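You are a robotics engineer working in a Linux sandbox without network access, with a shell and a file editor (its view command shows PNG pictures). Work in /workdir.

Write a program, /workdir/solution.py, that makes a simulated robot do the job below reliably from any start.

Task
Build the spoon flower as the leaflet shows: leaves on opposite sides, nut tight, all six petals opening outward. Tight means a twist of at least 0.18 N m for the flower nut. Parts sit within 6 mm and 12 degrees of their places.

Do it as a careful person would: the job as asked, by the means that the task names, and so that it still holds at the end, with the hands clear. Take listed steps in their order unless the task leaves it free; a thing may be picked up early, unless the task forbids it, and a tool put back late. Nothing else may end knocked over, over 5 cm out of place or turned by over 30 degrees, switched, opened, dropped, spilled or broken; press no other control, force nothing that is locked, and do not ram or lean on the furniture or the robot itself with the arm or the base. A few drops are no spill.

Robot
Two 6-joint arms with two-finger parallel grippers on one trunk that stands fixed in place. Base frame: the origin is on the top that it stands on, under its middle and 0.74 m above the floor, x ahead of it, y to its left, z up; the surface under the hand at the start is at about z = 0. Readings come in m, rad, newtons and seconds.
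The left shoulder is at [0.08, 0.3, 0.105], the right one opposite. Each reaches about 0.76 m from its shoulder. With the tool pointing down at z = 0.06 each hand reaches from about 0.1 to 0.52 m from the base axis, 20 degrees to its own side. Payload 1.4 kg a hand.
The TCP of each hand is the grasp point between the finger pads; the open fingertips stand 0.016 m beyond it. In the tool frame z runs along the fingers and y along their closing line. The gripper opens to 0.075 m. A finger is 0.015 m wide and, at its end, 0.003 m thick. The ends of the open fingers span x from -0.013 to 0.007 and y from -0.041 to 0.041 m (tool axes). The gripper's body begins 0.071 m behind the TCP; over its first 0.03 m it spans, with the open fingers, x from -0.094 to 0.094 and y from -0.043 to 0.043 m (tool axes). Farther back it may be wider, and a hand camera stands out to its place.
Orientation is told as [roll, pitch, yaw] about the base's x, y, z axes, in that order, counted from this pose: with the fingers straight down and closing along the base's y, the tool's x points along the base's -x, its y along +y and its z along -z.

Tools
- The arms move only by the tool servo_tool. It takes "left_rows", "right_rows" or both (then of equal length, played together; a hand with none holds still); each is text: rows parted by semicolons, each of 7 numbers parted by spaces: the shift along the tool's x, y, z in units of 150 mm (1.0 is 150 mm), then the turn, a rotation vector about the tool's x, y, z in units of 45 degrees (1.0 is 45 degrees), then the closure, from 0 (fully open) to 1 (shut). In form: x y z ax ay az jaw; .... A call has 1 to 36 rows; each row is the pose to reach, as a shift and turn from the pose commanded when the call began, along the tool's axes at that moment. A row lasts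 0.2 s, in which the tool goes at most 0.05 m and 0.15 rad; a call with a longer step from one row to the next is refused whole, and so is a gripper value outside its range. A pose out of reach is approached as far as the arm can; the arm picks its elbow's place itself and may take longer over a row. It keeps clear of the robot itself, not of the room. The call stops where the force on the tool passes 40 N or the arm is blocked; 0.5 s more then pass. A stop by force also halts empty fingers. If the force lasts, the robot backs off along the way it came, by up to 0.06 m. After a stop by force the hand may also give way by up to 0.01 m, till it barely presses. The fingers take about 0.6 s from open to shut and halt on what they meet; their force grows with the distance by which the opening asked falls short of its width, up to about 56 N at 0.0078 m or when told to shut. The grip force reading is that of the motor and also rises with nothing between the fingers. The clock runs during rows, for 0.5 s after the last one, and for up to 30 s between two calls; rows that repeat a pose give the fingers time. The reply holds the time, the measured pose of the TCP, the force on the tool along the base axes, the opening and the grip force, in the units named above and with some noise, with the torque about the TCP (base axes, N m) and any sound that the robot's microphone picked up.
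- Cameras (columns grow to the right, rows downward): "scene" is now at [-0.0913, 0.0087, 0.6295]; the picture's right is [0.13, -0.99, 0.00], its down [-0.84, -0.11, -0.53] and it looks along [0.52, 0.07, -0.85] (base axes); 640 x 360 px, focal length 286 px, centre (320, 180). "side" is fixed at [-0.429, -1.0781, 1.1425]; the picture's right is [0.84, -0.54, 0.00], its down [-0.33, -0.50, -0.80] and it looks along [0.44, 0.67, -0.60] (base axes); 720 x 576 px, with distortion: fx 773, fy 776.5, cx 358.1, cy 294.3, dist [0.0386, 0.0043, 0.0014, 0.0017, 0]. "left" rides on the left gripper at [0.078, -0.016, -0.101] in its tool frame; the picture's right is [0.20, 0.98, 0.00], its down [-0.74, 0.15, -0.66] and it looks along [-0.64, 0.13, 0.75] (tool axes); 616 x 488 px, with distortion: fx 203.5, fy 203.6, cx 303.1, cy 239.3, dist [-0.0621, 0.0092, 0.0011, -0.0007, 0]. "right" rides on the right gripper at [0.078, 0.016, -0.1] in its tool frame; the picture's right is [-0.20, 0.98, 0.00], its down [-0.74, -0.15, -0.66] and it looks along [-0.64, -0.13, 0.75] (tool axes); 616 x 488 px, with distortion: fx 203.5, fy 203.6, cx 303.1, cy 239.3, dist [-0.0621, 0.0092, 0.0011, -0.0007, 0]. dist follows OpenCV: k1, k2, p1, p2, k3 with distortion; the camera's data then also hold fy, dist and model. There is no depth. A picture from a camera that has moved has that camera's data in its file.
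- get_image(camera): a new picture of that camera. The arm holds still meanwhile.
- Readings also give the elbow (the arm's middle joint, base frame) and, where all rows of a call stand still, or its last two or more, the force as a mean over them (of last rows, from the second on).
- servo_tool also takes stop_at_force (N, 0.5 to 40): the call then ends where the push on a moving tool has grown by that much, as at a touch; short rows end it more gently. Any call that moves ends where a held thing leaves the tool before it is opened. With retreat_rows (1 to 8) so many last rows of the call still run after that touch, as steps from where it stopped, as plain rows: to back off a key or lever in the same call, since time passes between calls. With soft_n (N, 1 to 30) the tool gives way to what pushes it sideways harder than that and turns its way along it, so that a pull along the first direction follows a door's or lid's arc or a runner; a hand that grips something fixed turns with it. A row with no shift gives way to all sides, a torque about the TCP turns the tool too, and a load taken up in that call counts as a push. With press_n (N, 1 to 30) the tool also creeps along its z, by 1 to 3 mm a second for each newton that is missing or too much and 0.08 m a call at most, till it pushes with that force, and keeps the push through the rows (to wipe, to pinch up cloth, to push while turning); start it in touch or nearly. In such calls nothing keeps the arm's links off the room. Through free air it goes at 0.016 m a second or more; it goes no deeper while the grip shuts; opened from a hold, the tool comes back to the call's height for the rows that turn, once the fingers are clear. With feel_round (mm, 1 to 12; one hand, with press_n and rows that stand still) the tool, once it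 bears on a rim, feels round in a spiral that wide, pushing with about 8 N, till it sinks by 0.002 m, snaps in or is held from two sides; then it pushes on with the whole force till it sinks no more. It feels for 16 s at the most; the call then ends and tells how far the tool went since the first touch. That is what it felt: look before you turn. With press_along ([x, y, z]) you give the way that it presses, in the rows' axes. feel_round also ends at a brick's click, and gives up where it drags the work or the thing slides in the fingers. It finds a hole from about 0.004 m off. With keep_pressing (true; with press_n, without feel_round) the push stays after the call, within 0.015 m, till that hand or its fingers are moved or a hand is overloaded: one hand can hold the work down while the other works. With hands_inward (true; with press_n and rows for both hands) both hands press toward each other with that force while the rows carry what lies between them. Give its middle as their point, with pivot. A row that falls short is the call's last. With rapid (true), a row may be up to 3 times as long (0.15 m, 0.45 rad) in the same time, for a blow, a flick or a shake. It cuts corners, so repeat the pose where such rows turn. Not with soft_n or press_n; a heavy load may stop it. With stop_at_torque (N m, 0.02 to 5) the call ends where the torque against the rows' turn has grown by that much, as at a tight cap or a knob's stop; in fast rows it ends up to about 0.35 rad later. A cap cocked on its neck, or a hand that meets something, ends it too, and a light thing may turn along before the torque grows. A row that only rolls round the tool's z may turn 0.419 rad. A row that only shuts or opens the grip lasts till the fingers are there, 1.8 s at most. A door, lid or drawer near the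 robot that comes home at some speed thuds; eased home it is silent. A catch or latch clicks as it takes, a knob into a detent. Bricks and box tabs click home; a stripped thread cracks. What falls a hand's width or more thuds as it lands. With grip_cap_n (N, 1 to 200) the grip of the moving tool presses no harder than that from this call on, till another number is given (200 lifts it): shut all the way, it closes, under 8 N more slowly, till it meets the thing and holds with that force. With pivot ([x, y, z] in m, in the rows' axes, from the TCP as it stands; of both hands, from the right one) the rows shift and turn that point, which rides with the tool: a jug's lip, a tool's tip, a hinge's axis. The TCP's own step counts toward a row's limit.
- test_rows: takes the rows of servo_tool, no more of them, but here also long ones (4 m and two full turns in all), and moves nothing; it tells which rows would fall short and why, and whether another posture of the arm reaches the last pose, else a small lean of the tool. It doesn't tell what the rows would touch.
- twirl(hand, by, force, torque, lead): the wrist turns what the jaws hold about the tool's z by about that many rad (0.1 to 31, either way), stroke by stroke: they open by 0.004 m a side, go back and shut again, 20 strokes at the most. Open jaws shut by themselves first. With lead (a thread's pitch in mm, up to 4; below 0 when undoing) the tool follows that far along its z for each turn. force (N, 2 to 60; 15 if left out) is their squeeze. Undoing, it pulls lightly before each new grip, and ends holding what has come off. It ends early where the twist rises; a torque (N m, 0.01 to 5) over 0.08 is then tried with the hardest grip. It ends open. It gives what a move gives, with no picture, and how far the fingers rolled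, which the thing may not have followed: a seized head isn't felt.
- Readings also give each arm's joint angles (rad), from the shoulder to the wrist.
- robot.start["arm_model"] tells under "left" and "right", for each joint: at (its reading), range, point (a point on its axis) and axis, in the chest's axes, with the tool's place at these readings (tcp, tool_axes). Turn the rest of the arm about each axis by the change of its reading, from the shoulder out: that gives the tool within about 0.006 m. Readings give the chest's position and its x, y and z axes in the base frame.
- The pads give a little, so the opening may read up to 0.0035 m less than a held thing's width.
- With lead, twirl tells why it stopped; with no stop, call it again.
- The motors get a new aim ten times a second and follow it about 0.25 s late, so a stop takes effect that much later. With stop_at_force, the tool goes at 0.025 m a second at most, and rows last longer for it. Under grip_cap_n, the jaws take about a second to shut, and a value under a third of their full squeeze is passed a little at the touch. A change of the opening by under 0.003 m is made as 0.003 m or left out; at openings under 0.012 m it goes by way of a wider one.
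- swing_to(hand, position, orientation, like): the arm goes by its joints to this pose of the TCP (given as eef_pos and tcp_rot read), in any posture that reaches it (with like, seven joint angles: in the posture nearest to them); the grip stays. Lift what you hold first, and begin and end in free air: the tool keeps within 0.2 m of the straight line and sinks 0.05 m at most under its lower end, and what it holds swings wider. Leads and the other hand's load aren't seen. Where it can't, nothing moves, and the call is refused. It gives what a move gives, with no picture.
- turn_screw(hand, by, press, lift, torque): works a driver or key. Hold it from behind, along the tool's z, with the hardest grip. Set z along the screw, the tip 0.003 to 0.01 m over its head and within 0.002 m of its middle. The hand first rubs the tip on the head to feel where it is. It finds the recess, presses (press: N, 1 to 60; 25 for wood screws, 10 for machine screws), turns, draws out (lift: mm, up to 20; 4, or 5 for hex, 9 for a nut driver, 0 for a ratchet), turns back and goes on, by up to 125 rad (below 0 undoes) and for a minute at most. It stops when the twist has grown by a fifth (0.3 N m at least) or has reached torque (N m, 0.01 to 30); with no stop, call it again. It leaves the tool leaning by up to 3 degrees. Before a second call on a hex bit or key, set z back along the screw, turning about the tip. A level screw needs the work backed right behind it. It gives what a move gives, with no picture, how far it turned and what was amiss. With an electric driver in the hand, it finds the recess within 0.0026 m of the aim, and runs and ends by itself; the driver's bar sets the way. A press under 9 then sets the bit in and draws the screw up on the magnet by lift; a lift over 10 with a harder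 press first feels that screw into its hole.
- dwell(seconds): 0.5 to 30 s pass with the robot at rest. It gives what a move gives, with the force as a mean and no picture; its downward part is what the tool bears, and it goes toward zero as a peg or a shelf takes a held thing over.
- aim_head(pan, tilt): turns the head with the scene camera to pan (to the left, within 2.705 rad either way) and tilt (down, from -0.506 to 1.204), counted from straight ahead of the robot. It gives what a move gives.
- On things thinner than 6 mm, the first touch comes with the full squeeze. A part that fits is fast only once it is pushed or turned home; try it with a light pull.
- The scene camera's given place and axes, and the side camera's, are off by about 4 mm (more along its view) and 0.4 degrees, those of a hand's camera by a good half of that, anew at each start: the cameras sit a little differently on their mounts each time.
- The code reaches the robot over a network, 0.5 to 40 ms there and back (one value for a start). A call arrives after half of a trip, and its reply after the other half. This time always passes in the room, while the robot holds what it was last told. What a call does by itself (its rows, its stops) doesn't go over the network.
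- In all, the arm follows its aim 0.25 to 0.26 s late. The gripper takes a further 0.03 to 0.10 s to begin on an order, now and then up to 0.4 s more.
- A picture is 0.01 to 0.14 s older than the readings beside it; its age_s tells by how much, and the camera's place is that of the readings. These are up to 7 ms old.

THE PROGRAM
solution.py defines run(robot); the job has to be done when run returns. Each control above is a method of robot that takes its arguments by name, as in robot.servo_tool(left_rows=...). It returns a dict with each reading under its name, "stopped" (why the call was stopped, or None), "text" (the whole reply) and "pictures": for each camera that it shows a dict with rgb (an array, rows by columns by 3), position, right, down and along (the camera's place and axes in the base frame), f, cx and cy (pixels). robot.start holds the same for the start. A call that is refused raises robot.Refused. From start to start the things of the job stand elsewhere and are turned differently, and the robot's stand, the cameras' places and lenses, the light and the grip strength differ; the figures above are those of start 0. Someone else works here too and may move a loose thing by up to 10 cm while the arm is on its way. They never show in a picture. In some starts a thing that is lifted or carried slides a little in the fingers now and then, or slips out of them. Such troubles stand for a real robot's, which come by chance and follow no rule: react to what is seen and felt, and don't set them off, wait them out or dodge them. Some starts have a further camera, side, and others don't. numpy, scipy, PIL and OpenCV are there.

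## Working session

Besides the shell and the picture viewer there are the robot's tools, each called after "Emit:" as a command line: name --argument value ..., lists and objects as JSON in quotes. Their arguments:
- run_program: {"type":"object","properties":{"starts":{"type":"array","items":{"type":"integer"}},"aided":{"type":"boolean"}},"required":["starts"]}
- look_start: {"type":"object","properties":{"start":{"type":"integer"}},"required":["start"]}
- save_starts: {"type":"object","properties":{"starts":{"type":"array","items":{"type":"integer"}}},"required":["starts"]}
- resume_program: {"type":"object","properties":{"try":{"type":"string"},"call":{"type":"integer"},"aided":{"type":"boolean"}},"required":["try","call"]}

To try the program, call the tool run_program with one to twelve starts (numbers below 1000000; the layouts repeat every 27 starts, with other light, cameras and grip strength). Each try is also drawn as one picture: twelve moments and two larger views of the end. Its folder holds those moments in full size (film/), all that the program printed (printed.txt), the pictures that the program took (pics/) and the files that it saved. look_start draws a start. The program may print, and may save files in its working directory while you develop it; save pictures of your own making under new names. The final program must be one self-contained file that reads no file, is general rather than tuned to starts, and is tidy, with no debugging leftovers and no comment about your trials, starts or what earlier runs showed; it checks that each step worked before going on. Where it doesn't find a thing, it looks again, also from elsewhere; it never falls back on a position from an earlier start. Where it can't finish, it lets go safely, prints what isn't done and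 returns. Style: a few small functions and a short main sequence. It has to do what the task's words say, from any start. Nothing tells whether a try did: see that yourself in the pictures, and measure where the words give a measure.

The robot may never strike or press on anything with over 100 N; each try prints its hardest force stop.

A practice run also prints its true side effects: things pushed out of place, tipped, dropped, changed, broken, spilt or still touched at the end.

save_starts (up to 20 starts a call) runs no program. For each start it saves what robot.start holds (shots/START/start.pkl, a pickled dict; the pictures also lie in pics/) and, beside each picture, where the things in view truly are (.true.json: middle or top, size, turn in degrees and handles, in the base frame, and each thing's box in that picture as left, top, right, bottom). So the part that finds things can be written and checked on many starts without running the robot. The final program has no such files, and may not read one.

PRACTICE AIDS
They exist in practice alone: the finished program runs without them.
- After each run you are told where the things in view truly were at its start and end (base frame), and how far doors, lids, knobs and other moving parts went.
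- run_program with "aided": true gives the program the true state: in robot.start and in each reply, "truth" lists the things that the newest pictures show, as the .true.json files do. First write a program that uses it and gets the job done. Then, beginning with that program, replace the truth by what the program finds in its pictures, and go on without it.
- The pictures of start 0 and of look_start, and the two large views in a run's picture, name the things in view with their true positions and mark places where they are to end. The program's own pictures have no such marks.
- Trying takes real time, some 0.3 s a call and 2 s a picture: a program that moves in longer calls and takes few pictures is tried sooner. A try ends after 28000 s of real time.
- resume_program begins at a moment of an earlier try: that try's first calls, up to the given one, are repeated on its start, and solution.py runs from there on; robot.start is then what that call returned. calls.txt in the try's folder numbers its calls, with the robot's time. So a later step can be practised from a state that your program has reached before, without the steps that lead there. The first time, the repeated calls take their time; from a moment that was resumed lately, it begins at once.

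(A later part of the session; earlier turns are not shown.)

```bash
cd /workdir; wc -l src/*.py; cat build.py core.py; cat src/a_base.py src/b_camera.py
```

```text
  135 src/a_base.py
   82 src/b_camera.py
  112 src/c_shapes.py
  121 src/d_fit.py
  104 src/e_arm.py
  120 src/f_room.py
   73 src/g_world.py
   78 src/h_grasp.py
   40 src/i_try.py
   62 src/j_survey.py
   96 src/k_find.py
 1023 total
import glob,sys
def text(extra=''):
    return '\n\n'.join(open(f).read() for f in sorted(glob.glob('/workdir/src/*.py')))+extra
if __name__=='__main__':
    extra=''.join('\n\n'+open(f).read() for f in sys.argv[1:])
    open('/workdir/solution.py','w').write(text(extra))
import glob
for _f in sorted(glob.glob('/workdir/src/*.py')): exec(compile(open(_f).read(),_f,'exec'))
np.set_printoptions(precision=2,suppress=True,linewidth=200)
"""Builds the spoon flower of the leaflet."""
import functools
import itertools

import cv2
import numpy as np
from scipy import ndimage
from scipy.linalg import block_diag
from scipy.spatial import ConvexHull, cKDTree
from scipy.spatial.transform import Rotation

MM, DEG = 0.001, np.pi / 180
RNG = np.random.default_rng(0)


class Failed(Exception):
    """A step did not work."""


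# ---------------------------------------------------------------- poses: 4 x 4 matrices or stacks of them

def shift(x=0.0, y=0.0, z=0.0):
    xyz = np.stack(np.broadcast_arrays(x, y, z), -1)
    T = np.tile(np.eye(4), xyz.shape[:-1] + (1, 1))
    T[..., :3, 3] = xyz
    return T


def turn(axis, angle):
    i, j = {"x": (1, 2), "y": (2, 0), "z": (0, 1)}[axis]
    T = np.tile(np.eye(4), np.shape(angle) + (1, 1))
    T[..., i, i] = T[..., j, j] = np.cos(angle)
    T[..., j, i], T[..., i, j] = np.sin(angle), -np.sin(angle)
    return T


def twist(v):
    """The pose with shift v[:3] and rotation vector v[3:]."""
    T = shift(*v[:3])
    T[:3, :3] = Rotation.from_rotvec(v[3:]).as_matrix()
    return T


def untwist(T):
    return np.r_[T[:3, 3], Rotation.from_matrix(T[:3, :3]).as_rotvec()]


def adjoint(T):
    """The matrix that turns small twists in that frame into twists in the base frame."""
    R = T[:3, :3]
    return np.block([[R, np.cross(T[:3, 3], R.T).T], [np.zeros((3, 3)), R]])


def apply(T, points):
    return np.atleast_2d(points) @ np.swapaxes(T[..., :3, :3], -1, -2) + T[..., None, :3, 3]


def unit(v):
    return v / (np.linalg.norm(v, axis=-1, keepdims=True) + 1e-12)


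def wrap(angle, period=2 * np.pi):
    return (angle + period / 2) % period - period / 2


def heading(v):
    return np.arctan2(v[..., 1], v[..., 0])


inv, norm = np.linalg.inv, np.linalg.norm
DOWN = turn("y", np.pi)


def pointing(yaw, tilt):
    """A hand with level closing line whose fingers lean from straight down toward yaw."""
    return turn("z", yaw) @ turn("y", -np.asarray(tilt)) @ DOWN


# ---------------------------------------------------------------- kinematics

SHOULDER = {"left": np.array([0.06, 0.3, 0.105]), "right": np.array([0.06, -0.3, 0.105])}
LINKS = [shift(x=0.02), shift(z=0.264), shift(-0.06, 0, 0.245), shift(z=0.074), shift(), shift(0.044, 0, 0.1662)]
AXES = "zyyyxz"
LOW = np.array([-2.5, -1.535, 0.55, -1.535, -1.535, -2.059])
HIGH = np.array([2.5, 2.059, 3.054, 1.535, 1.535, 2.059])


def frames(side, q):
    """The frames of the six joints and of the tool."""
    T, out = shift(*SHOULDER[side]), []
    for j in range(6):
        out.append(T @ turn(AXES[j], q[..., j]))
        T = out[-1] @ LINKS[j]
    return out + [T]


def forward(side, q):
    return frames(side, q)[-1]


def backward(side, T):
    """Joint angles for tool poses; out of reach they lie outside the limits."""
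    wrist = (T @ inv(LINKS[5]))[..., :3, 3] - SHOULDER[side]
    base = heading(wrist)
    M = turn("z", -base) @ T
    pitch = wrap(np.arctan2(M[..., 0, 2], M[..., 2, 2]) - 2) + 2
    r = np.hypot(wrist[..., 0], wrist[..., 1]) - 0.02 - 0.074 * np.sin(pitch)
    z = wrist[..., 2] - 0.074 * np.cos(pitch)
    upper, fore = 0.264, np.hypot(0.245, 0.06)
    bend = np.arccos(np.clip((r * r + z * z - upper ** 2 - fore ** 2) / (2 * upper * fore), -1, 1))
    lean = np.arctan2(r, z) - np.arctan2(fore * np.sin(bend), upper + fore * np.cos(bend))
    elbow = bend + np.arctan2(0.06, 0.245)
    return np.stack([base, lean, elbow, pitch - lean - elbow, -np.arcsin(np.clip(M[..., 1, 2], -1, 1)),
                     np.arctan2(M[..., 1, 0], M[..., 1, 1])], -1)


def slack(q):
    """How far the joints are from their limits."""
    return np.minimum(q - LOW, HIGH - q).min(-1)


def jacobian(side, q):
    """The twist of the hand for each joint."""
    return np.array([adjoint(F)[:, 3 + "xyz".index(axis)] for F, axis in zip(frames(side, q), AXES)]).T


def sag(side, q):
    """The pattern in which the joints give under the arm's weight."""
    F = frames(side, q)
    torque = np.zeros(np.shape(q))
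    for mass, link, centre in (1.4, 1, (0, 0, 0.13)), (1, 2, (-0.03, 0, 0.12)), (0.8, 4, (0, 0, 0)), (0.8, 5, (0.015, 0, 0.08)):
        for j in range(1, link + 1):
            lever = apply(F[link], centre)[..., 0, :] - F[j][..., :3, 3]
            torque[..., j] -= 9.81 * mass * np.cross(F[j][..., :3, "xyz".index(AXES[j])], lever)[..., 2]
    return torque * np.array([0, 0.05, 0.1, 0.25, 0.7, 0]) * DEG
# ---------------------------------------------------------------- cameras

MOUNT = {"left": twist([0.07816, -0.01608, -0.10106, -0.59919, -0.48825, 1.30391]),
         "right": twist([0.07807, 0.01617, -0.10019, -0.51501, -0.63256, 1.68987])}
# An arm's errors: six joint zeros, six plays, the sag, six figures each for its own seat and its camera's.
ERROR_MEAN = np.r_[np.zeros(6), np.array([0.1, 0.03, 0.04, 0.08, 0.2, 0.25]) * DEG, 1, np.zeros(12)]
ERROR_SPREAD = np.r_[np.array([1, 1, 1, 1.3, 1.3, 2, 0.06, 0.03, 0.04, 0.06, 0.15, 0.2]) * DEG, 0.4,
                     [3 * MM] * 3, [0.7 * DEG] * 3, [2 * MM] * 3, [0.25 * DEG] * 3]
JOINT_NOISE = np.array([0.06, 0.04, 0.05, 0.08, 0.12, 0.15]) * DEG


def joint_errors(side, q, play):
    """The matrix that turns an arm's errors into true minus read joint angles."""
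    return np.c_[np.eye(6), -np.diag(play), sag(side, q), np.zeros((6, 12))]


class View:
    """A picture and the pose of its camera."""

    def __init__(self, picture, arm, robot_balls):
        self.rgb, self.arm = picture["rgb"], arm
        self.f = np.array([picture["f"], picture.get("fy", picture["f"])])
        self.centre = np.array([picture["cx"], picture["cy"]])
        self.dist = np.array(picture.get("dist", np.zeros(5)), float)
        self.T = shift(*picture["position"])
        self.T[:3, :3] = Rotation.from_matrix(np.c_[picture["right"], picture["down"], picture["along"]]).as_matrix()
        if arm:
            self.q = backward(arm.side, self.T @ inv(MOUNT[arm.side]))
            self.errors = joint_errors(arm.side, self.q, arm.play)
            self.gap, self.noise = arm.gap, np.zeros(6)
            self.place()
        self.open = self.past_robot(robot_balls)

    def past_robot(self, balls):
        """The mask of the pixels in which the robot is not in the way."""
        rows, columns = np.mgrid[2:self.rgb.shape[0]:4, 2:self.rgb.shape[1]:4]
        reach = balls[:, :3] - self.eye
        ahead = self.rays(np.c_[columns.ravel(), rows.ravel()]) @ reach.T
        free = (ahead < np.sqrt(np.maximum((reach ** 2).sum(1) - balls[:, 3] ** 2, 0))).all(1)
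        mask = cv2.resize(free.reshape(rows.shape).astype(np.uint8), self.rgb.shape[1::-1])
        for solid in hand_solids(self.gap) if self.arm else []:
            cv2.fillConvexPoly(mask, cv2.convexHull(self.project(apply(self.hand, solid.points)).astype(np.int32)), 0)
        return cv2.erode(mask, np.ones((7, 7)), borderValue=0)

    def place(self):
        self.hand = self.arm.base @ forward(self.arm.side, self.q + self.errors @ self.arm.errors + self.noise)
        self.T = self.hand @ self.arm.mount()

    def motion(self):
        """How the camera moves with its arm's errors, and with its own joints' noise."""
        joints = adjoint(self.arm.base) @ jacobian(self.arm.side, self.q)
        seats = np.c_[np.zeros((6, 13)), adjoint(self.arm.base @ shift(*SHOULDER[self.arm.side])), adjoint(self.T)]
        return joints @ self.errors + seats, joints

    @property
    def eye(self):
        return self.T[:3, 3]

    def project(self, points):
        """Pixels of points; those behind the camera land outside the picture."""
        P = (points - self.eye) @ self.T[:3, :3]
        z = np.maximum(P[..., 2], 1e-4)
        x, y = np.clip(P[..., 0] / z, -2.5, 2.5), np.clip(P[..., 1] / z, -2.5, 2.5)
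        k1, k2, p1, p2, k3 = self.dist
        r = x * x + y * y
        return np.stack([x * k + 2 * p1 * x * y + p2 * (r + 2 * x * x),
                         y * k + 2 * p2 * x * y + p1 * (r + 2 * y * y)], -1) * self.f + self.centre

    def flat(self, pixels):
        """Pixels as undistorted points at unit depth."""
        points = ((pixels - self.centre) / self.f).reshape(-1, 1, 2)
        return cv2.undistortPointsIter(points, np.eye(3), self.dist, None, None, (3, 30, 1e-9))[:, 0]

    def rays(self, pixels):
        return unit(np.c_[self.flat(pixels), np.ones(len(pixels))]) @ self.T[:3, :3].T

    def inside(self, pixels, border=3):
        return ((pixels > border) & (pixels < np.array(self.rgb.shape[1::-1]) - 1 - border)).all(-1)

    def shows(self, pixels):
        return sample(self.open, pixels) > 0
```

```bash
cd /workdir; cat src/c_shapes.py src/d_fit.py
```

```text
# ---------------------------------------------------------------- shapes, in millimetres

def thin(points, pitch):
    return points[np.unique(np.round(points / pitch), axis=0, return_index=True)[1]]


class Solid:
    """A convex body with points along its edges."""

    def __init__(self, points, pitch=2.0):
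        self.points = np.asarray(points, float) * MM
        hull = ConvexHull(self.points)
        self.planes = np.unique(hull.equations.round(7), axis=0)
        rows = []
        for a, (corners, neighbours) in enumerate(zip(hull.simplices, hull.neighbors)):
            for k, b in enumerate(neighbours):
                if a < b and hull.equations[a, :3] @ hull.equations[b, :3] < 0.99999:
                    p, q = self.points[np.delete(corners, k)]
                    n = max(1, round(norm(q - p) / (pitch * MM)))
                    rows += [(p + (q - p) * (i + 0.5) / n, unit(q - p), *hull.equations[[a, b], :3]) for i in range(n)]
        self.edges = np.array(rows)

    def skin(self, pitch=2.5 * MM):
        """Points all over the surface."""
        points = []
        for corners in self.points[ConvexHull(self.points).simplices]:
            n = int(norm(corners - np.roll(corners, 1, 0), axis=1).max() / pitch) + 1
            points.append(np.array([(i, j, n - i - j) for i in range(n + 1) for j in range(n + 1 - i)]) / n @ corners)
        return thin(np.vstack(points), pitch)

    def hides(self, eye, points, margin):
        """Which of the points lie behind this body, grown by the margin."""
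        height = self.planes[:, :3] @ eye + self.planes[:, 3] - margin
        rate = (points - eye) @ self.planes[:, :3].T
        with np.errstate(divide="ignore", invalid="ignore"):
            t = -height / rate
        return np.where(rate < 0, t, 0).max(1) < np.where(rate >= 0, t, 1).min(1).clip(max=1)


def box(x, y, z):
    return np.array(list(itertools.product(x, y, z)), float)


def ring(radius, z, n=24, phase=0.0):
    angle = phase + np.arange(n) * 2 * np.pi / n
    return np.c_[radius * np.cos(angle), radius * np.sin(angle), np.full(n, z)]


def drum(radius, low, high, n=24, phase=0.0):
    return np.r_[ring(radius, low, n, phase), ring(radius, high, n, phase)]


FINGER = np.array([(6.5, 0, 16), (-8.5, 0, 16), (6.5, 3, 16), (-8.5, 3, 16), (6.5, 0, -70), (6.5, 23, -70),
                   (-85, 0, -70), (-85, 23, -70)], float)
PALM = Solid(box((-105, 5), (-45, 45), (-110, -68)), 20)
WRIST = Solid(drum(31, -200, -105, 12) - [44, 0, 0], 20)


@functools.lru_cache(64)
def hand_solids(gap):
    finger = FINGER + [0, gap / 2 / MM, 0]
    return [Solid(finger, 20), Solid(finger * [1, -1, 1], 20), PALM, WRIST]


class Shape:
    """A part: convex solids and the rims of the holes in their tops."""

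    def __init__(self, solids, rims=()):
        self.solids = [Solid(points) for points in solids]
        self.points = np.vstack([s.points for s in self.solids])
        lids = [Solid(np.r_[rim, rim - [0, 0, 1]], 1.5).edges for rim in rims]
        self.middle = (self.points.min(0) + self.points.max(0)) / 2
        self.skin = np.vstack([s.skin() for s in self.solids])
        self.edges = np.vstack([s.edges for s in self.solids] + [e[e[:, 0, 2] > e[:, 0, 2].max() - 1e-6] for e in lids])


def bar(p, q, width, thickness):
    """A bar between two points (x, z)."""
    across = unit(np.array([q[1] - p[1], 0, p[0] - q[0]])) * thickness / 2
    return [np.array([x, y, z]) + side * across for x, z in (p, q) for y in (-width / 2, width / 2) for side in (-1, 1)]


def bowl(middle, rise, length=55, width=36, egg=0.15, depth=7):
    """A spoon's bowl whose rim has that middle (x, z) and rises by that many degrees along x."""
    x, y, _ = ring(1, 0, 36).T
    rim = np.c_[x * length / 2, y * width / 2 * (1 - egg * x), 0 * x]
    points = np.vstack([rim * k - [0, 0, depth * (1 - k * k)] for k in (1, 0.75, 0.4)])
    return apply(shift(middle[0], 0, middle[1]) @ turn("y", -rise * DEG), points)


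def hexagon(radius, low, high):
    """A six-sided prism with a flat toward x."""
    return drum(radius, low, high, 6, np.pi / 6)


def six(points):
    return list(apply(turn("z", np.arange(6) * np.pi / 3), points))


SHAPES = {
    "stand": Shape([drum(55, 0, 20, 48), hexagon(4.65, 20, 169), np.r_[drum(3.9, 169, 188), ring(3, 189)]]),
    "petal board": Shape([box((-135, 135), (-75, 75), (0, 10))]),
    "stem board": Shape([box((-140, 140), (-85, 85), (0, 10))]),
    "sleeve": Shape([drum(8, 0, 36)], [ring(5.2, 36)]),
    "leaf": Shape([hexagon(10.4, 0, 12), bar((9, 3), (32.5, 15), 6, 3), bowl((59, 29), 32.6, 62, 36, 0.18)],
                  [ring(4.8, 12, 6, np.pi / 6)]),
    "holder": Shape([drum(26, 0, 4.3, 36), hexagon(12.5, 4, 18)] + six(box((17.4, 23.6), (-5, 5), (4, 18))),
                    [ring(4.8, 18, 6, np.pi / 6)] + six(box((19.3, 21.7), (-3.2, 3.2), (18,)))),
    "disc": Shape([drum(15, 0, 8, 36)], [ring(4.5, 8)]),
    "nut": Shape([drum(7.8, 0, 13), np.r_[drum(12.5, 14, 25), drum(11.5, 13, 26)]], [ring(4, 26)]),
    "petal": Shape([box((-1.1, 1.1), (-3, 3), (0, 24)), bar((0, 24), (7.2, 33.2), 6, 2), bowl((23.9, 53.3), 51.2, 57, 37)]),
}
# ---------------------------------------------------------------- fitting shapes to the edges in pictures

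def tones(view):
    """Lightness and two colour channels, all independent of the exposure."""
    if not hasattr(view, "tones"):
        log = np.log(cv2.GaussianBlur(view.rgb.astype(np.float32), (0, 0), 0.7) + 12)
        r, g, b = cv2.split(log)
        colour = cv2.GaussianBlur(np.dstack([2 * (r - g), r + g - 2 * b]), (0, 0), 0.6)
        view.tones = np.dstack([(r + 2 * g + b) / 4, colour])
    return view.tones


def sample(image, pixels):
    flat = pixels.reshape(-1, 2).astype(np.float32)
    flat = np.pad(flat, ((0, -len(flat) % 512 or 512 * (not len(flat))), (0, 0))).reshape(-1, 512, 2)
    values = cv2.remap(image, flat, None, cv2.INTER_LINEAR, borderMode=cv2.BORDER_REPLICATE)
    return values.reshape(flat.size // 2, -1)[:pixels.size // 2].reshape(pixels.shape[:-1] + image.shape[2:])


def outline(shape, T, view, screens=()):
    """Points (in the shape's frame) of the edges that the view shows, and their normals in the picture."""
    eye = apply(inv(T), view.eye)[0]
    point, along, left, right = np.swapaxes(shape.edges, 0, 1)
    a, b = ((eye - point) * left).sum(1) > 0, ((eye - point) * right).sum(1) > 0
    keep = (a != b) | (a & b & ((left * right).sum(1) < 0.7))
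    point, along = point[keep], along[keep]
    keep = view.inside(view.project(apply(T, point)))
    for solid in shape.solids:
        keep &= ~solid.hides(eye, point, -0.1 * MM)
    for solids, S in list(screens) + ([(hand_solids(view.gap), view.hand)] if view.arm else []):
        for solid in solids:
            keep &= ~solid.hides(apply(inv(S), view.eye)[0], apply(inv(S) @ T, point), 0.8 * MM)
    point, along = point[keep], along[keep]
    step = view.project(apply(T, point + along * MM)) - view.project(apply(T, point))
    return point, unit(step)[:, ::-1] * [1, -1]


def nearest_edges(view, pixels, normals, reach):
    """How far along its normal each pixel is from an edge, and how clear that edge is (0 to 1)."""
    offsets = np.arange(-reach - 1, reach + 1.01, 0.5)
    strip = sample(tones(view), pixels[:, None] + offsets[:, None] * normals[:, None])
    slope = norm(strip[:, 2:] - strip[:, :-2], axis=-1)
    peak = (slope[:, 1:-1] >= slope[:, :-2]) & (slope[:, 1:-1] >= slope[:, 2:])
    merit = peak * np.sqrt(slope[:, 1:-1]) * np.exp(-0.7 * (offsets[2:-2] / reach) ** 2)
    i, k = np.arange(len(pixels)), merit.argmax(1) + 1
    before, at, after = slope[i, k - 1], slope[i, k], slope[i, k + 1]
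    between = np.clip(0.5 * (before - after) / (before - 2 * at + after - 1e-9), -0.5, 0.5)
    return offsets[k + 1] + 0.5 * between, peak[i, k - 1] * at ** 2 / (at ** 2 + 0.04 ** 2)


def colour_edges(view, pixels, outward, reach, colour):
    """The same for the edges at which that colour ends."""
    offsets = np.arange(-reach - 5, reach + 6)
    strip = sample(view.colours, (pixels[:, None] + offsets[:, None] * outward[:, None]).round()) == list(COLOURS).index(colour)
    drop = ndimage.correlate1d(strip / 5, [1] * 5 + [0] + [-1] * 5)[:, 5:-5]
    best = (drop - 0.2 * (offsets[5:-5] / reach) ** 2).argmax(1)
    return offsets[5 + best], (drop[np.arange(len(best)), best] > 0.7) * view.shows(pixels) * 0.3


def evidence(shape, T, view, reach, screens=(), colour=None):
    """Normal equations for the twist that takes the shape's edges to those in the picture, and how well each is met."""
    points, normals = outline(shape, T, view, screens)
    points = apply(T, points)
    pixels = view.project(points)
    if colour:
        normals *= np.sign(((pixels - view.project(T[:3, 3])) * normals).sum(1, keepdims=True))
        miss, clear = colour_edges(view, pixels, normals, reach, colour)
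    else:
        miss, clear = nearest_edges(view, pixels, normals, reach)
    pull = ((view.project(points + 1e-5 * np.eye(3)[:, None]) - pixels) * normals).sum(-1).T / 1e-5
    J = np.c_[pull, np.cross(points, pull)]
    density = min(1, view.f[0] * 2 * MM / norm(T[:3, 3] - view.eye))
    trust = density * clear / (1 + (miss / (0.35 * reach)) ** 2) ** 2 / (0.4 * reach) ** 2
    return J.T @ (J * trust[:, None]), J.T @ (trust * miss), clear * np.exp(-0.5 * (miss / 0.6) ** 2)


def fit(shape, T, views, spread, reaches=(4, 3, 2, 2, 1.5, 1.5), screens=(), loose=0.7 * MM):
    """Refines a pose. The spread tells how far it may move along and about its own axes. Each camera may
    be off by loose across its ray, and by more along it, since a thing's size tells little of its distance.
    Returns the pose and the share of the edges that were found."""
    start, offsets = T, np.zeros((len(views), 3))
    doubts = [loose ** 2 * np.eye(3) + np.outer(ray, ray) * 0.05 ** 2 for ray in [T[:3, 3] - view.eye for view in views]]
    weight = inv(block_diag(np.diag(np.square(spread)), *doubts))
    for reach in reaches:
        H, g, found = weight.copy(), -weight @ np.r_[untwist(inv(start) @ T), offsets.ravel()], [np.zeros(1)]
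        for k, view in enumerate(views):
            seen = shift(*offsets[k]) @ T
            A, b, met = evidence(shape, seen, view, reach, screens)
            M = np.c_[adjoint(seen), np.kron(np.eye(len(views))[k], np.eye(6, 3))]
            H, g, found = H + M.T @ A @ M, g + M.T @ b, found + [met]
        change = np.linalg.solve(H, g)
        T, offsets = T @ twist(change[:6]), offsets + change[6:].reshape(-1, 3)
    return T, np.concatenate(found).mean()


def calibrate(arms, views, things, reaches):
    """Adjusts the arms' errors and the things' poses together till all pictures agree."""
    starts = [thing.T for thing in things]
    spreads = [ERROR_SPREAD] * len(arms) + [JOINT_NOISE] * len(views) + [thing.spread for thing in things]
    weight, cuts = np.concatenate(spreads) ** -2, np.cumsum([len(spread) for spread in spreads])[:-1]
    column = dict(zip([*arms, *views, *things], np.split(np.arange(len(weight)), cuts)))
    for reach in reaches:
        state = np.concatenate([arm.errors - ERROR_MEAN for arm in arms] + [view.noise for view in views]
                               + [untwist(inv(start) @ thing.T) for start, thing in zip(starts, things)])
        H, g = np.diag(weight), -weight * state
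        for view in views:
            motion = np.hstack(view.motion())
            for thing in things:
                if norm(thing.middle - view.eye) < 0.55:
                    A, b, _ = evidence(thing.shape, thing.T, view, reach, colour=KINDS[thing.kind][0] if reach > 5 else None)
                    M, k = np.c_[-motion, adjoint(thing.T)], np.r_[column[view.arm], column[view], column[thing]]
                    H[np.ix_(k, k)] += M.T @ A @ M
                    g[k] += M.T @ b
        change = np.linalg.solve(H, g)
        for arm in arms:
            arm.errors = arm.errors + change[column[arm]]
        for view in views:
            view.noise = view.noise + change[column[view]]
            view.place()
        for thing in things:
            thing.T = thing.T @ twist(change[column[thing]])
```

```bash
cd /workdir; cat src/e_arm.py src/f_room.py src/g_world.py
```

```text
# ---------------------------------------------------------------- arms

WIGGLE = np.array([0.4, 0.42, -0.7, 0.8, 0.8, 0.8]) * DEG   # twice this, to and fro, just frees the joints from friction


class Arm:
    """An arm, with the model that turns its readings into true poses."""

    def __init__(self, robot, side):
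        self.robot, self.side = robot, side
        self.errors, self.play = ERROR_MEAN.copy(), np.zeros(6)
        self.q, self.jaw, self.bias = None, 0.0, np.zeros(6)
        self.read(robot.start)
        self.resume()

    def read(self, reply):
        T = shift(*reply[self.side + "_eef_pos"])
        T[:3, :3] = Rotation.from_euler("xyz", reply[self.side + "_tcp_rot"]).as_matrix()
        q = backward(self.side, T @ DOWN)
        if self.q is not None:
            self.play = np.clip(self.play + np.where(abs(q - self.q) > 0.1 * DEG, q - self.q, 0) / (0.25 * DEG), -1, 1)
        self.q, self.gap, self.reply = q, reply[self.side + "_finger_gap"], reply

    def resume(self):
        """Makes the present pose the commanded one."""
        self.command = forward(self.side, self.q)
        angles = Rotation.from_matrix((self.command @ DOWN)[:3, :3]).as_euler("xyz")
        self.read(self.robot.swing_to(hand=self.side, position=self.command[:3, 3].tolist(), orientation=angles.tolist()))

    @property
    def base(self):
        return shift(*SHOULDER[self.side]) @ twist(self.errors[13:19]) @ shift(*-SHOULDER[self.side])

    def mount(self):
        return MOUNT[self.side] @ twist(self.errors[-6:])

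    def offsets(self, q):
        return self.errors[:6] - self.errors[6:12] * self.play + self.errors[12] * sag(self.side, q)

    def true(self, q):
        return self.base @ forward(self.side, q + self.offsets(q))

    @property
    def pose(self):
        return self.true(self.q)

    def joints(self, T):
        """The readings at which the hand has that true pose."""
        q = backward(self.side, inv(self.base) @ T)
        return q - self.offsets(q - self.errors[:6])

    def send(self, path, **options):
        """Commands one set of joint angles a row."""
        for first in range(0, len(path), 36):
            poses = forward(self.side, np.array(path[first:first + 36]))
            rows = [np.r_[untwist(T) / np.repeat([0.15, np.pi / 4], 3), self.jaw] for T in inv(self.command) @ poses]
            text = "; ".join(" ".join(f"{x:.7f}" for x in row) for row in rows)
            self.read(self.robot.servo_tool(**{self.side + "_rows": text}, **options))
            self.command = poses[-1]
            if self.reply["stopped"] or any("out of reach" in key for key in self.reply):
                reason = self.reply["stopped"] or "out of reach"
                self.resume()
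                raise Failed(f"the {self.side} arm stopped: {reason}")

    def steps(self, path, stride=1.0):
        """The way through these joint angles, cut into rows."""
        rows, last = [], backward(self.side, self.command)
        for q in path:
            T = forward(self.side, np.linspace(last, q, 12))
            moves = np.array([untwist(step) for step in inv(T[:-1]) @ T[1:]])
            size = 11 * max(norm(moves[:, :3], axis=1).max() / 0.04, norm(moves[:, 3:], axis=1).max() / 0.125)
            rows += list(np.linspace(last, q, max(1, int(np.ceil(size / stride))) + 1)[1:])
            last = q
        return rows

    def travel(self, path, stride=1.0):
        self.send(self.steps(path, stride))

    def wiggle(self, path, strength=2.3, fade=4):
        """Follows the path with a slight tremble, which frees the joints from friction and then dies away."""
        sizes = np.r_[np.full(len(path), strength), np.linspace(strength, 1.4, fade + 1)[1:], 0]
        path = np.array(list(path) + [path[-1]] * (fade + 1))
        size = WIGGLE + [0, abs(sag(self.side, path[-1])[1]), 0, 0, 0, 0]     # a loaded shoulder has more friction
        self.send(path - self.bias + np.outer(sizes * (-1) ** np.arange(len(sizes)), size), rapid=True)

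    def settle(self, T, within=0.6 * MM, tries=3):
        """Brings the hand, in free air, exactly to a pose nearby."""
        for _ in range(tries):
            q = self.joints(T)
            self.wiggle(self.steps([q], 0.3), 3.1, 10)
            self.bias = np.clip(self.bias + 0.4 * (self.q - q), -0.7 * DEG, 0.7 * DEG)
            if norm((self.pose - T)[:3, 3]) < within:
                break

    def glide(self, start, end, step=2 * MM, strength=2.3):
        """Moves the hand slowly along a straight line."""
        move = untwist(inv(start) @ end)
        n = max(2, int(np.ceil(max(norm(move[:3]) / step, norm(move[3:]) / (15 * step)))))
        self.wiggle(self.joints(np.array([start @ twist(move * (i + 1) / n) for i in range(n)])), strength)

    def grip(self, gap, force=200):
        """Opens the fingers to that gap, or for 0 shuts them with that force."""
        self.jaw = float(np.clip(1 - gap / 0.075, 0, 1))
        self.send([backward(self.side, self.command)] * (2 if gap else 6), grip_cap_n=force)
# ---------------------------------------------------------------- keeping clear of things

def chain(p, q, radius, n):
    """Balls (x, y, z, radius) along a line, from millimetres."""
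    return np.c_[np.linspace(p, q, n), np.full(n, radius)] * MM


def finger_balls():
    balls = []
    for z in (14.5, 10, 4, -3, -12, -24, -40, -58):
        radius, back = 1.5 + (16 - z) * 0.116, -8.5 - (16 - z) * 0.89
        balls.append(chain((6.5 - radius, radius, z), (back + radius, radius, z), radius, 5))
    return np.vstack(balls)


FINGER_BALLS = finger_balls()
HAND_BALLS = np.vstack([chain((-16, y, -90), (-86, y, -90), 25, 4) for y in (-25, 0, 25)]
                       + [chain((-44, 0, -125), (-44, 0, -170), 35, 2), chain((0, 0, -130), (70, 0, -130), 14, 4)])
LENS_BALL = np.array([[92, 20, -120, 24]]) * MM
LINK_BALLS = {1: chain((0, 0, 60), (0, 0, 264), 42, 5), 2: np.r_[chain((0, -18, 0), (0, 18, 0), 45, 2),
              chain((-60, 0, 50), (-60, 0, 245), 38, 5)],
              3: np.r_[chain((0, 0, 37), (0, 0, 74), 45, 2), chain((-40, 0, 74), (-70, 0, 74), 31, 2)]}
GUARD = chain((-20, -40, -90), (-20, 40, -90), 45, 2)   # the hand as the robot's own guard against collisions sees it
TRUNK = np.vstack([chain((0, 0, 10), (0, 0, 50), 50, 2), chain((0, 0, 80), (-120, 0, 450), 30, 10)]
                  + [chain(s / MM - [0, 0, 85], s / MM, 73, 3) for s in SHOULDER.values()])


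def carry(T, balls):
    centres = apply(T, balls[:, :3])
    return np.concatenate([centres, np.broadcast_to(balls[:, 3:], centres.shape[:-1] + (1,))], -1)


def hand_balls(side, gap):
    finger = FINGER_BALLS + [0, gap / 2, 0, 0]
    return np.vstack([finger, finger * [1, -1, 1, 1], HAND_BALLS, LENS_BALL * [1, 1 if side == "right" else -1, 1, 1]])


def body(arm, q, gap):
    """Balls that cover the hand, and others that cover the arm."""
    F = frames(arm.side, q + arm.offsets(q))
    links = np.concatenate([carry(arm.base @ F[j], balls) for j, balls in LINK_BALLS.items()], -2)
    return carry(arm.base @ F[-1], hand_balls(arm.side, gap)), links


def apart(balls, others):
    """The least distance between two sets of balls."""
    centres = norm(balls[..., :, None, :3] - others[..., None, :, :3], axis=-1)
    return (centres - balls[..., :, None, 3] - others[..., None, :, 3]).min((-1, -2))


class Space:
    """The free space of one arm, as things stand."""

    def __init__(self, arm, other, points, limits):
        self.arm, self.tree, self.limits = arm, cKDTree(points), limits
        self.other = np.array([[0, 0, -9, 0]])
        if other:
            hand, links = body(other, other.q, other.gap)
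            self.other = np.vstack([hand[:2 * len(FINGER_BALLS):7], hand[2 * len(FINGER_BALLS):], links])

    def free(self, balls):
        """How far the balls are from the things and from the bench."""
        distance = self.tree.query(balls[..., :3], distance_upper_bound=0.09)[0]
        return (np.minimum(distance, balls[..., 2]) - balls[..., 3]).min(-1)

    def clearance(self, q, gap, load=None):
        """The room left at these joint angles; all but the fingers need 8 mm more."""
        hand, links = body(self.arm, q, gap)
        fingers, bulk = np.split(hand, [2 * len(FINGER_BALLS)], -2)
        outer = np.concatenate([fingers[..., ::7, :], bulk], -2)
        whole = np.concatenate([outer, links], -2)
        inside = np.minimum(whole[..., :3] - self.limits[0], self.limits[1] - whole[..., :3]).min(-1) - whole[..., 3]
        guard = np.concatenate([outer, carry(self.arm.true(q), GUARD)], -2)
        room = [self.free(bulk), self.free(links), apart(guard, TRUNK), apart(guard, links[..., :5, :]),
                apart(links[..., 5:, :], TRUNK), apart(whole, self.other) - 10 * MM, inside.min(-1)]
        room = np.minimum(np.min(room, 0) - 8 * MM, self.free(fingers))
        if load is not None:
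            load = carry(self.arm.true(q), load)
            room = np.min([room, self.free(load), apart(load[..., ::5, :], np.r_[TRUNK, self.other])], 0)
        return np.where(slack(q) > 0, room, -1)

    def advance(self, a, b, gap, load, ends, margin):
        """How far the straight way between joint angles stays clear by the margin, or near its ends by what they have."""
        q = np.linspace(a, b, 2 + int(abs(b - a).max() / 0.04))
        tips = forward(self.arm.side, q)[:, :3, 3]
        need = np.min([np.minimum(room - MM + 12 * margin * norm(tips - at, axis=1), margin) for at, room in ends], 0)
        for first in range(0, len(q), 12):
            tight = np.flatnonzero(self.clearance(q[first:first + 12], gap, load) < need[first:first + 12])
            if len(tight):
                return q[max(0, first + tight[0] - 2)]
        return b

    def route(self, start, goal, gap, load=None):
        """Joint angles that lead to the goal: two trees of free ways grow, mostly upward, till they meet."""
        side, pair = self.arm.side, np.array([start, goal])
        ends = list(zip(forward(side, pair)[:, :3, 3], self.clearance(pair, gap, load)))
        for margin in 15 * MM, 8 * MM, 2 * MM:
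            advance = functools.partial(self.advance, gap=gap, load=load, ends=ends, margin=margin)
            trees, new = [[[start]], [[goal]]], [start]
            for attempt in range(200):
                grown, facing = trees[attempt % 2], trees[1 - attempt % 2]
                if attempt:
                    way = grown[RNG.integers(len(grown)) * RNG.integers(2)]
                    raised = shift(*RNG.normal(0, 0.02 + attempt * 5e-4, 2), RNG.uniform(0.02, 0.2)) @ forward(side, way[-1])
                    aim = np.clip(backward(side, raised) + RNG.normal(0, attempt * 3e-3, 6), LOW + 0.1, HIGH - 0.1)
                    new = way + [advance(way[-1], aim)]
                    if norm(new[-1] - way[-1]) < 0.05:
                        continue
                    grown.append(new)
                rest = min(facing, key=lambda way: norm(way[-1] - new[-1]))
                end = advance(rest[-1], new[-1])
                if end is new[-1]:
                    way = (new + rest[::-1])[::1 - 2 * (attempt % 2)]
                    for i in range(len(way)):
                        far = next((k for k in range(len(way) - 1, i + 1, -1) if advance(way[i], way[k]) is way[k]), i + 1)
                        del way[i + 1:far]
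                    return way[1:]
                if norm(end - rest[-1]) > 0.05:
                    facing.append(rest + [end])
        raise Failed(f"no free way for the {side} arm")
# ---------------------------------------------------------------- what is known of the bench

FOLDED = np.array([0, -20, 75, 80, 0, 0]) * DEG


class Part:
    def __init__(self, kind, T):
        self.kind, self.shape, self.T = kind, SHAPES[kind], T
        self.built, self.arm, self.hold = False, None, None

    @property
    def middle(self):
        return apply(self.T, self.shape.middle)[0]

    def load(self):
        """Balls that cover the part, in the frame of the hand that holds it."""
        points = apply(self.hold, thin(self.shape.skin, 5 * MM))
        return np.c_[points, np.full(len(points), MM)]


class World:
    def __init__(self, robot):
        self.robot, self.left, self.right = robot, Arm(robot, "left"), Arm(robot, "right")
        self.arms, self.parts, self.stand = (self.left, self.right), [], None
        self.clutter, self.limits = np.array([[0, 0, -1.0]]), np.array([[-0.35, -0.8, -1], [0.9, 0.9, 2]])

    def other(self, arm):
        return self.right if arm is self.left else self.left

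    def look(self, arm=None):
        """A picture by the arm's camera, or else by the head's."""
        camera, balls = arm.side if arm else "scene", [np.minimum(TRUNK, [9, 9, 9, 45 * MM])]
        for each in self.arms:
            hand, links = body(each, each.q, each.gap)
            balls += [links + [0, 0, 0, 10 * MM]] + ([] if each is arm else [hand + [0, 0, 0, 3 * MM]])
        return View(self.robot.get_image(camera=camera)["pictures"][camera], arm, np.vstack(balls))

    def held(self, arm):
        return next((part for part in self.parts if part.arm is arm), None)

    def space(self, arm, without=(), alone=False):
        """The arm's free space; alone, the other arm is taken to be out of the way."""
        for part in self.parts:
            if part.arm:
                part.T = part.arm.pose @ part.hold
        things = [part for part in self.parts if part.arm is not arm and part not in without]
        points = np.vstack([self.clutter] + [apply(part.T, part.shape.skin) for part in things])
        return Space(arm, None if alone else self.other(arm), points, self.limits)

    def move(self, arm, T):
        """Takes the hand to a pose along a free way, sending the other arm off if it is in the way."""
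        part, goal = self.held(arm), arm.joints(T)
        load = part.load() if part else None
        room = [self.space(arm, alone=alone).clearance(goal, arm.gap, load) for alone in (False, True)]
        if room[1] < -2 * MM:
            raise Failed(f"the {arm.side} arm has no room where it is to go")
        if room[0] < min(room[1], 10 * MM):
            self.park(self.other(arm))
        try:
            way = self.space(arm).route(arm.q, goal, arm.gap, load)
        except Failed:
            self.park(self.other(arm))
            way = self.space(arm).route(arm.q, goal, arm.gap, load)
        for q in way:
            arm.travel([q])

    def park(self, arm):
        """Folds the arm up, turned away from the other one."""
        part = self.held(arm)
        load, space = part.load() if part else None, self.space(arm)
        folded = FOLDED + np.outer([25, 10, 0, -10], [DEG if arm is self.left else -DEG, 0, 0, 0, 0, 0])
        for q in space.route(arm.q, folded[np.minimum(space.clearance(folded, arm.gap, load), 0.02).argmax()], arm.gap, load):
            arm.travel([q])
```

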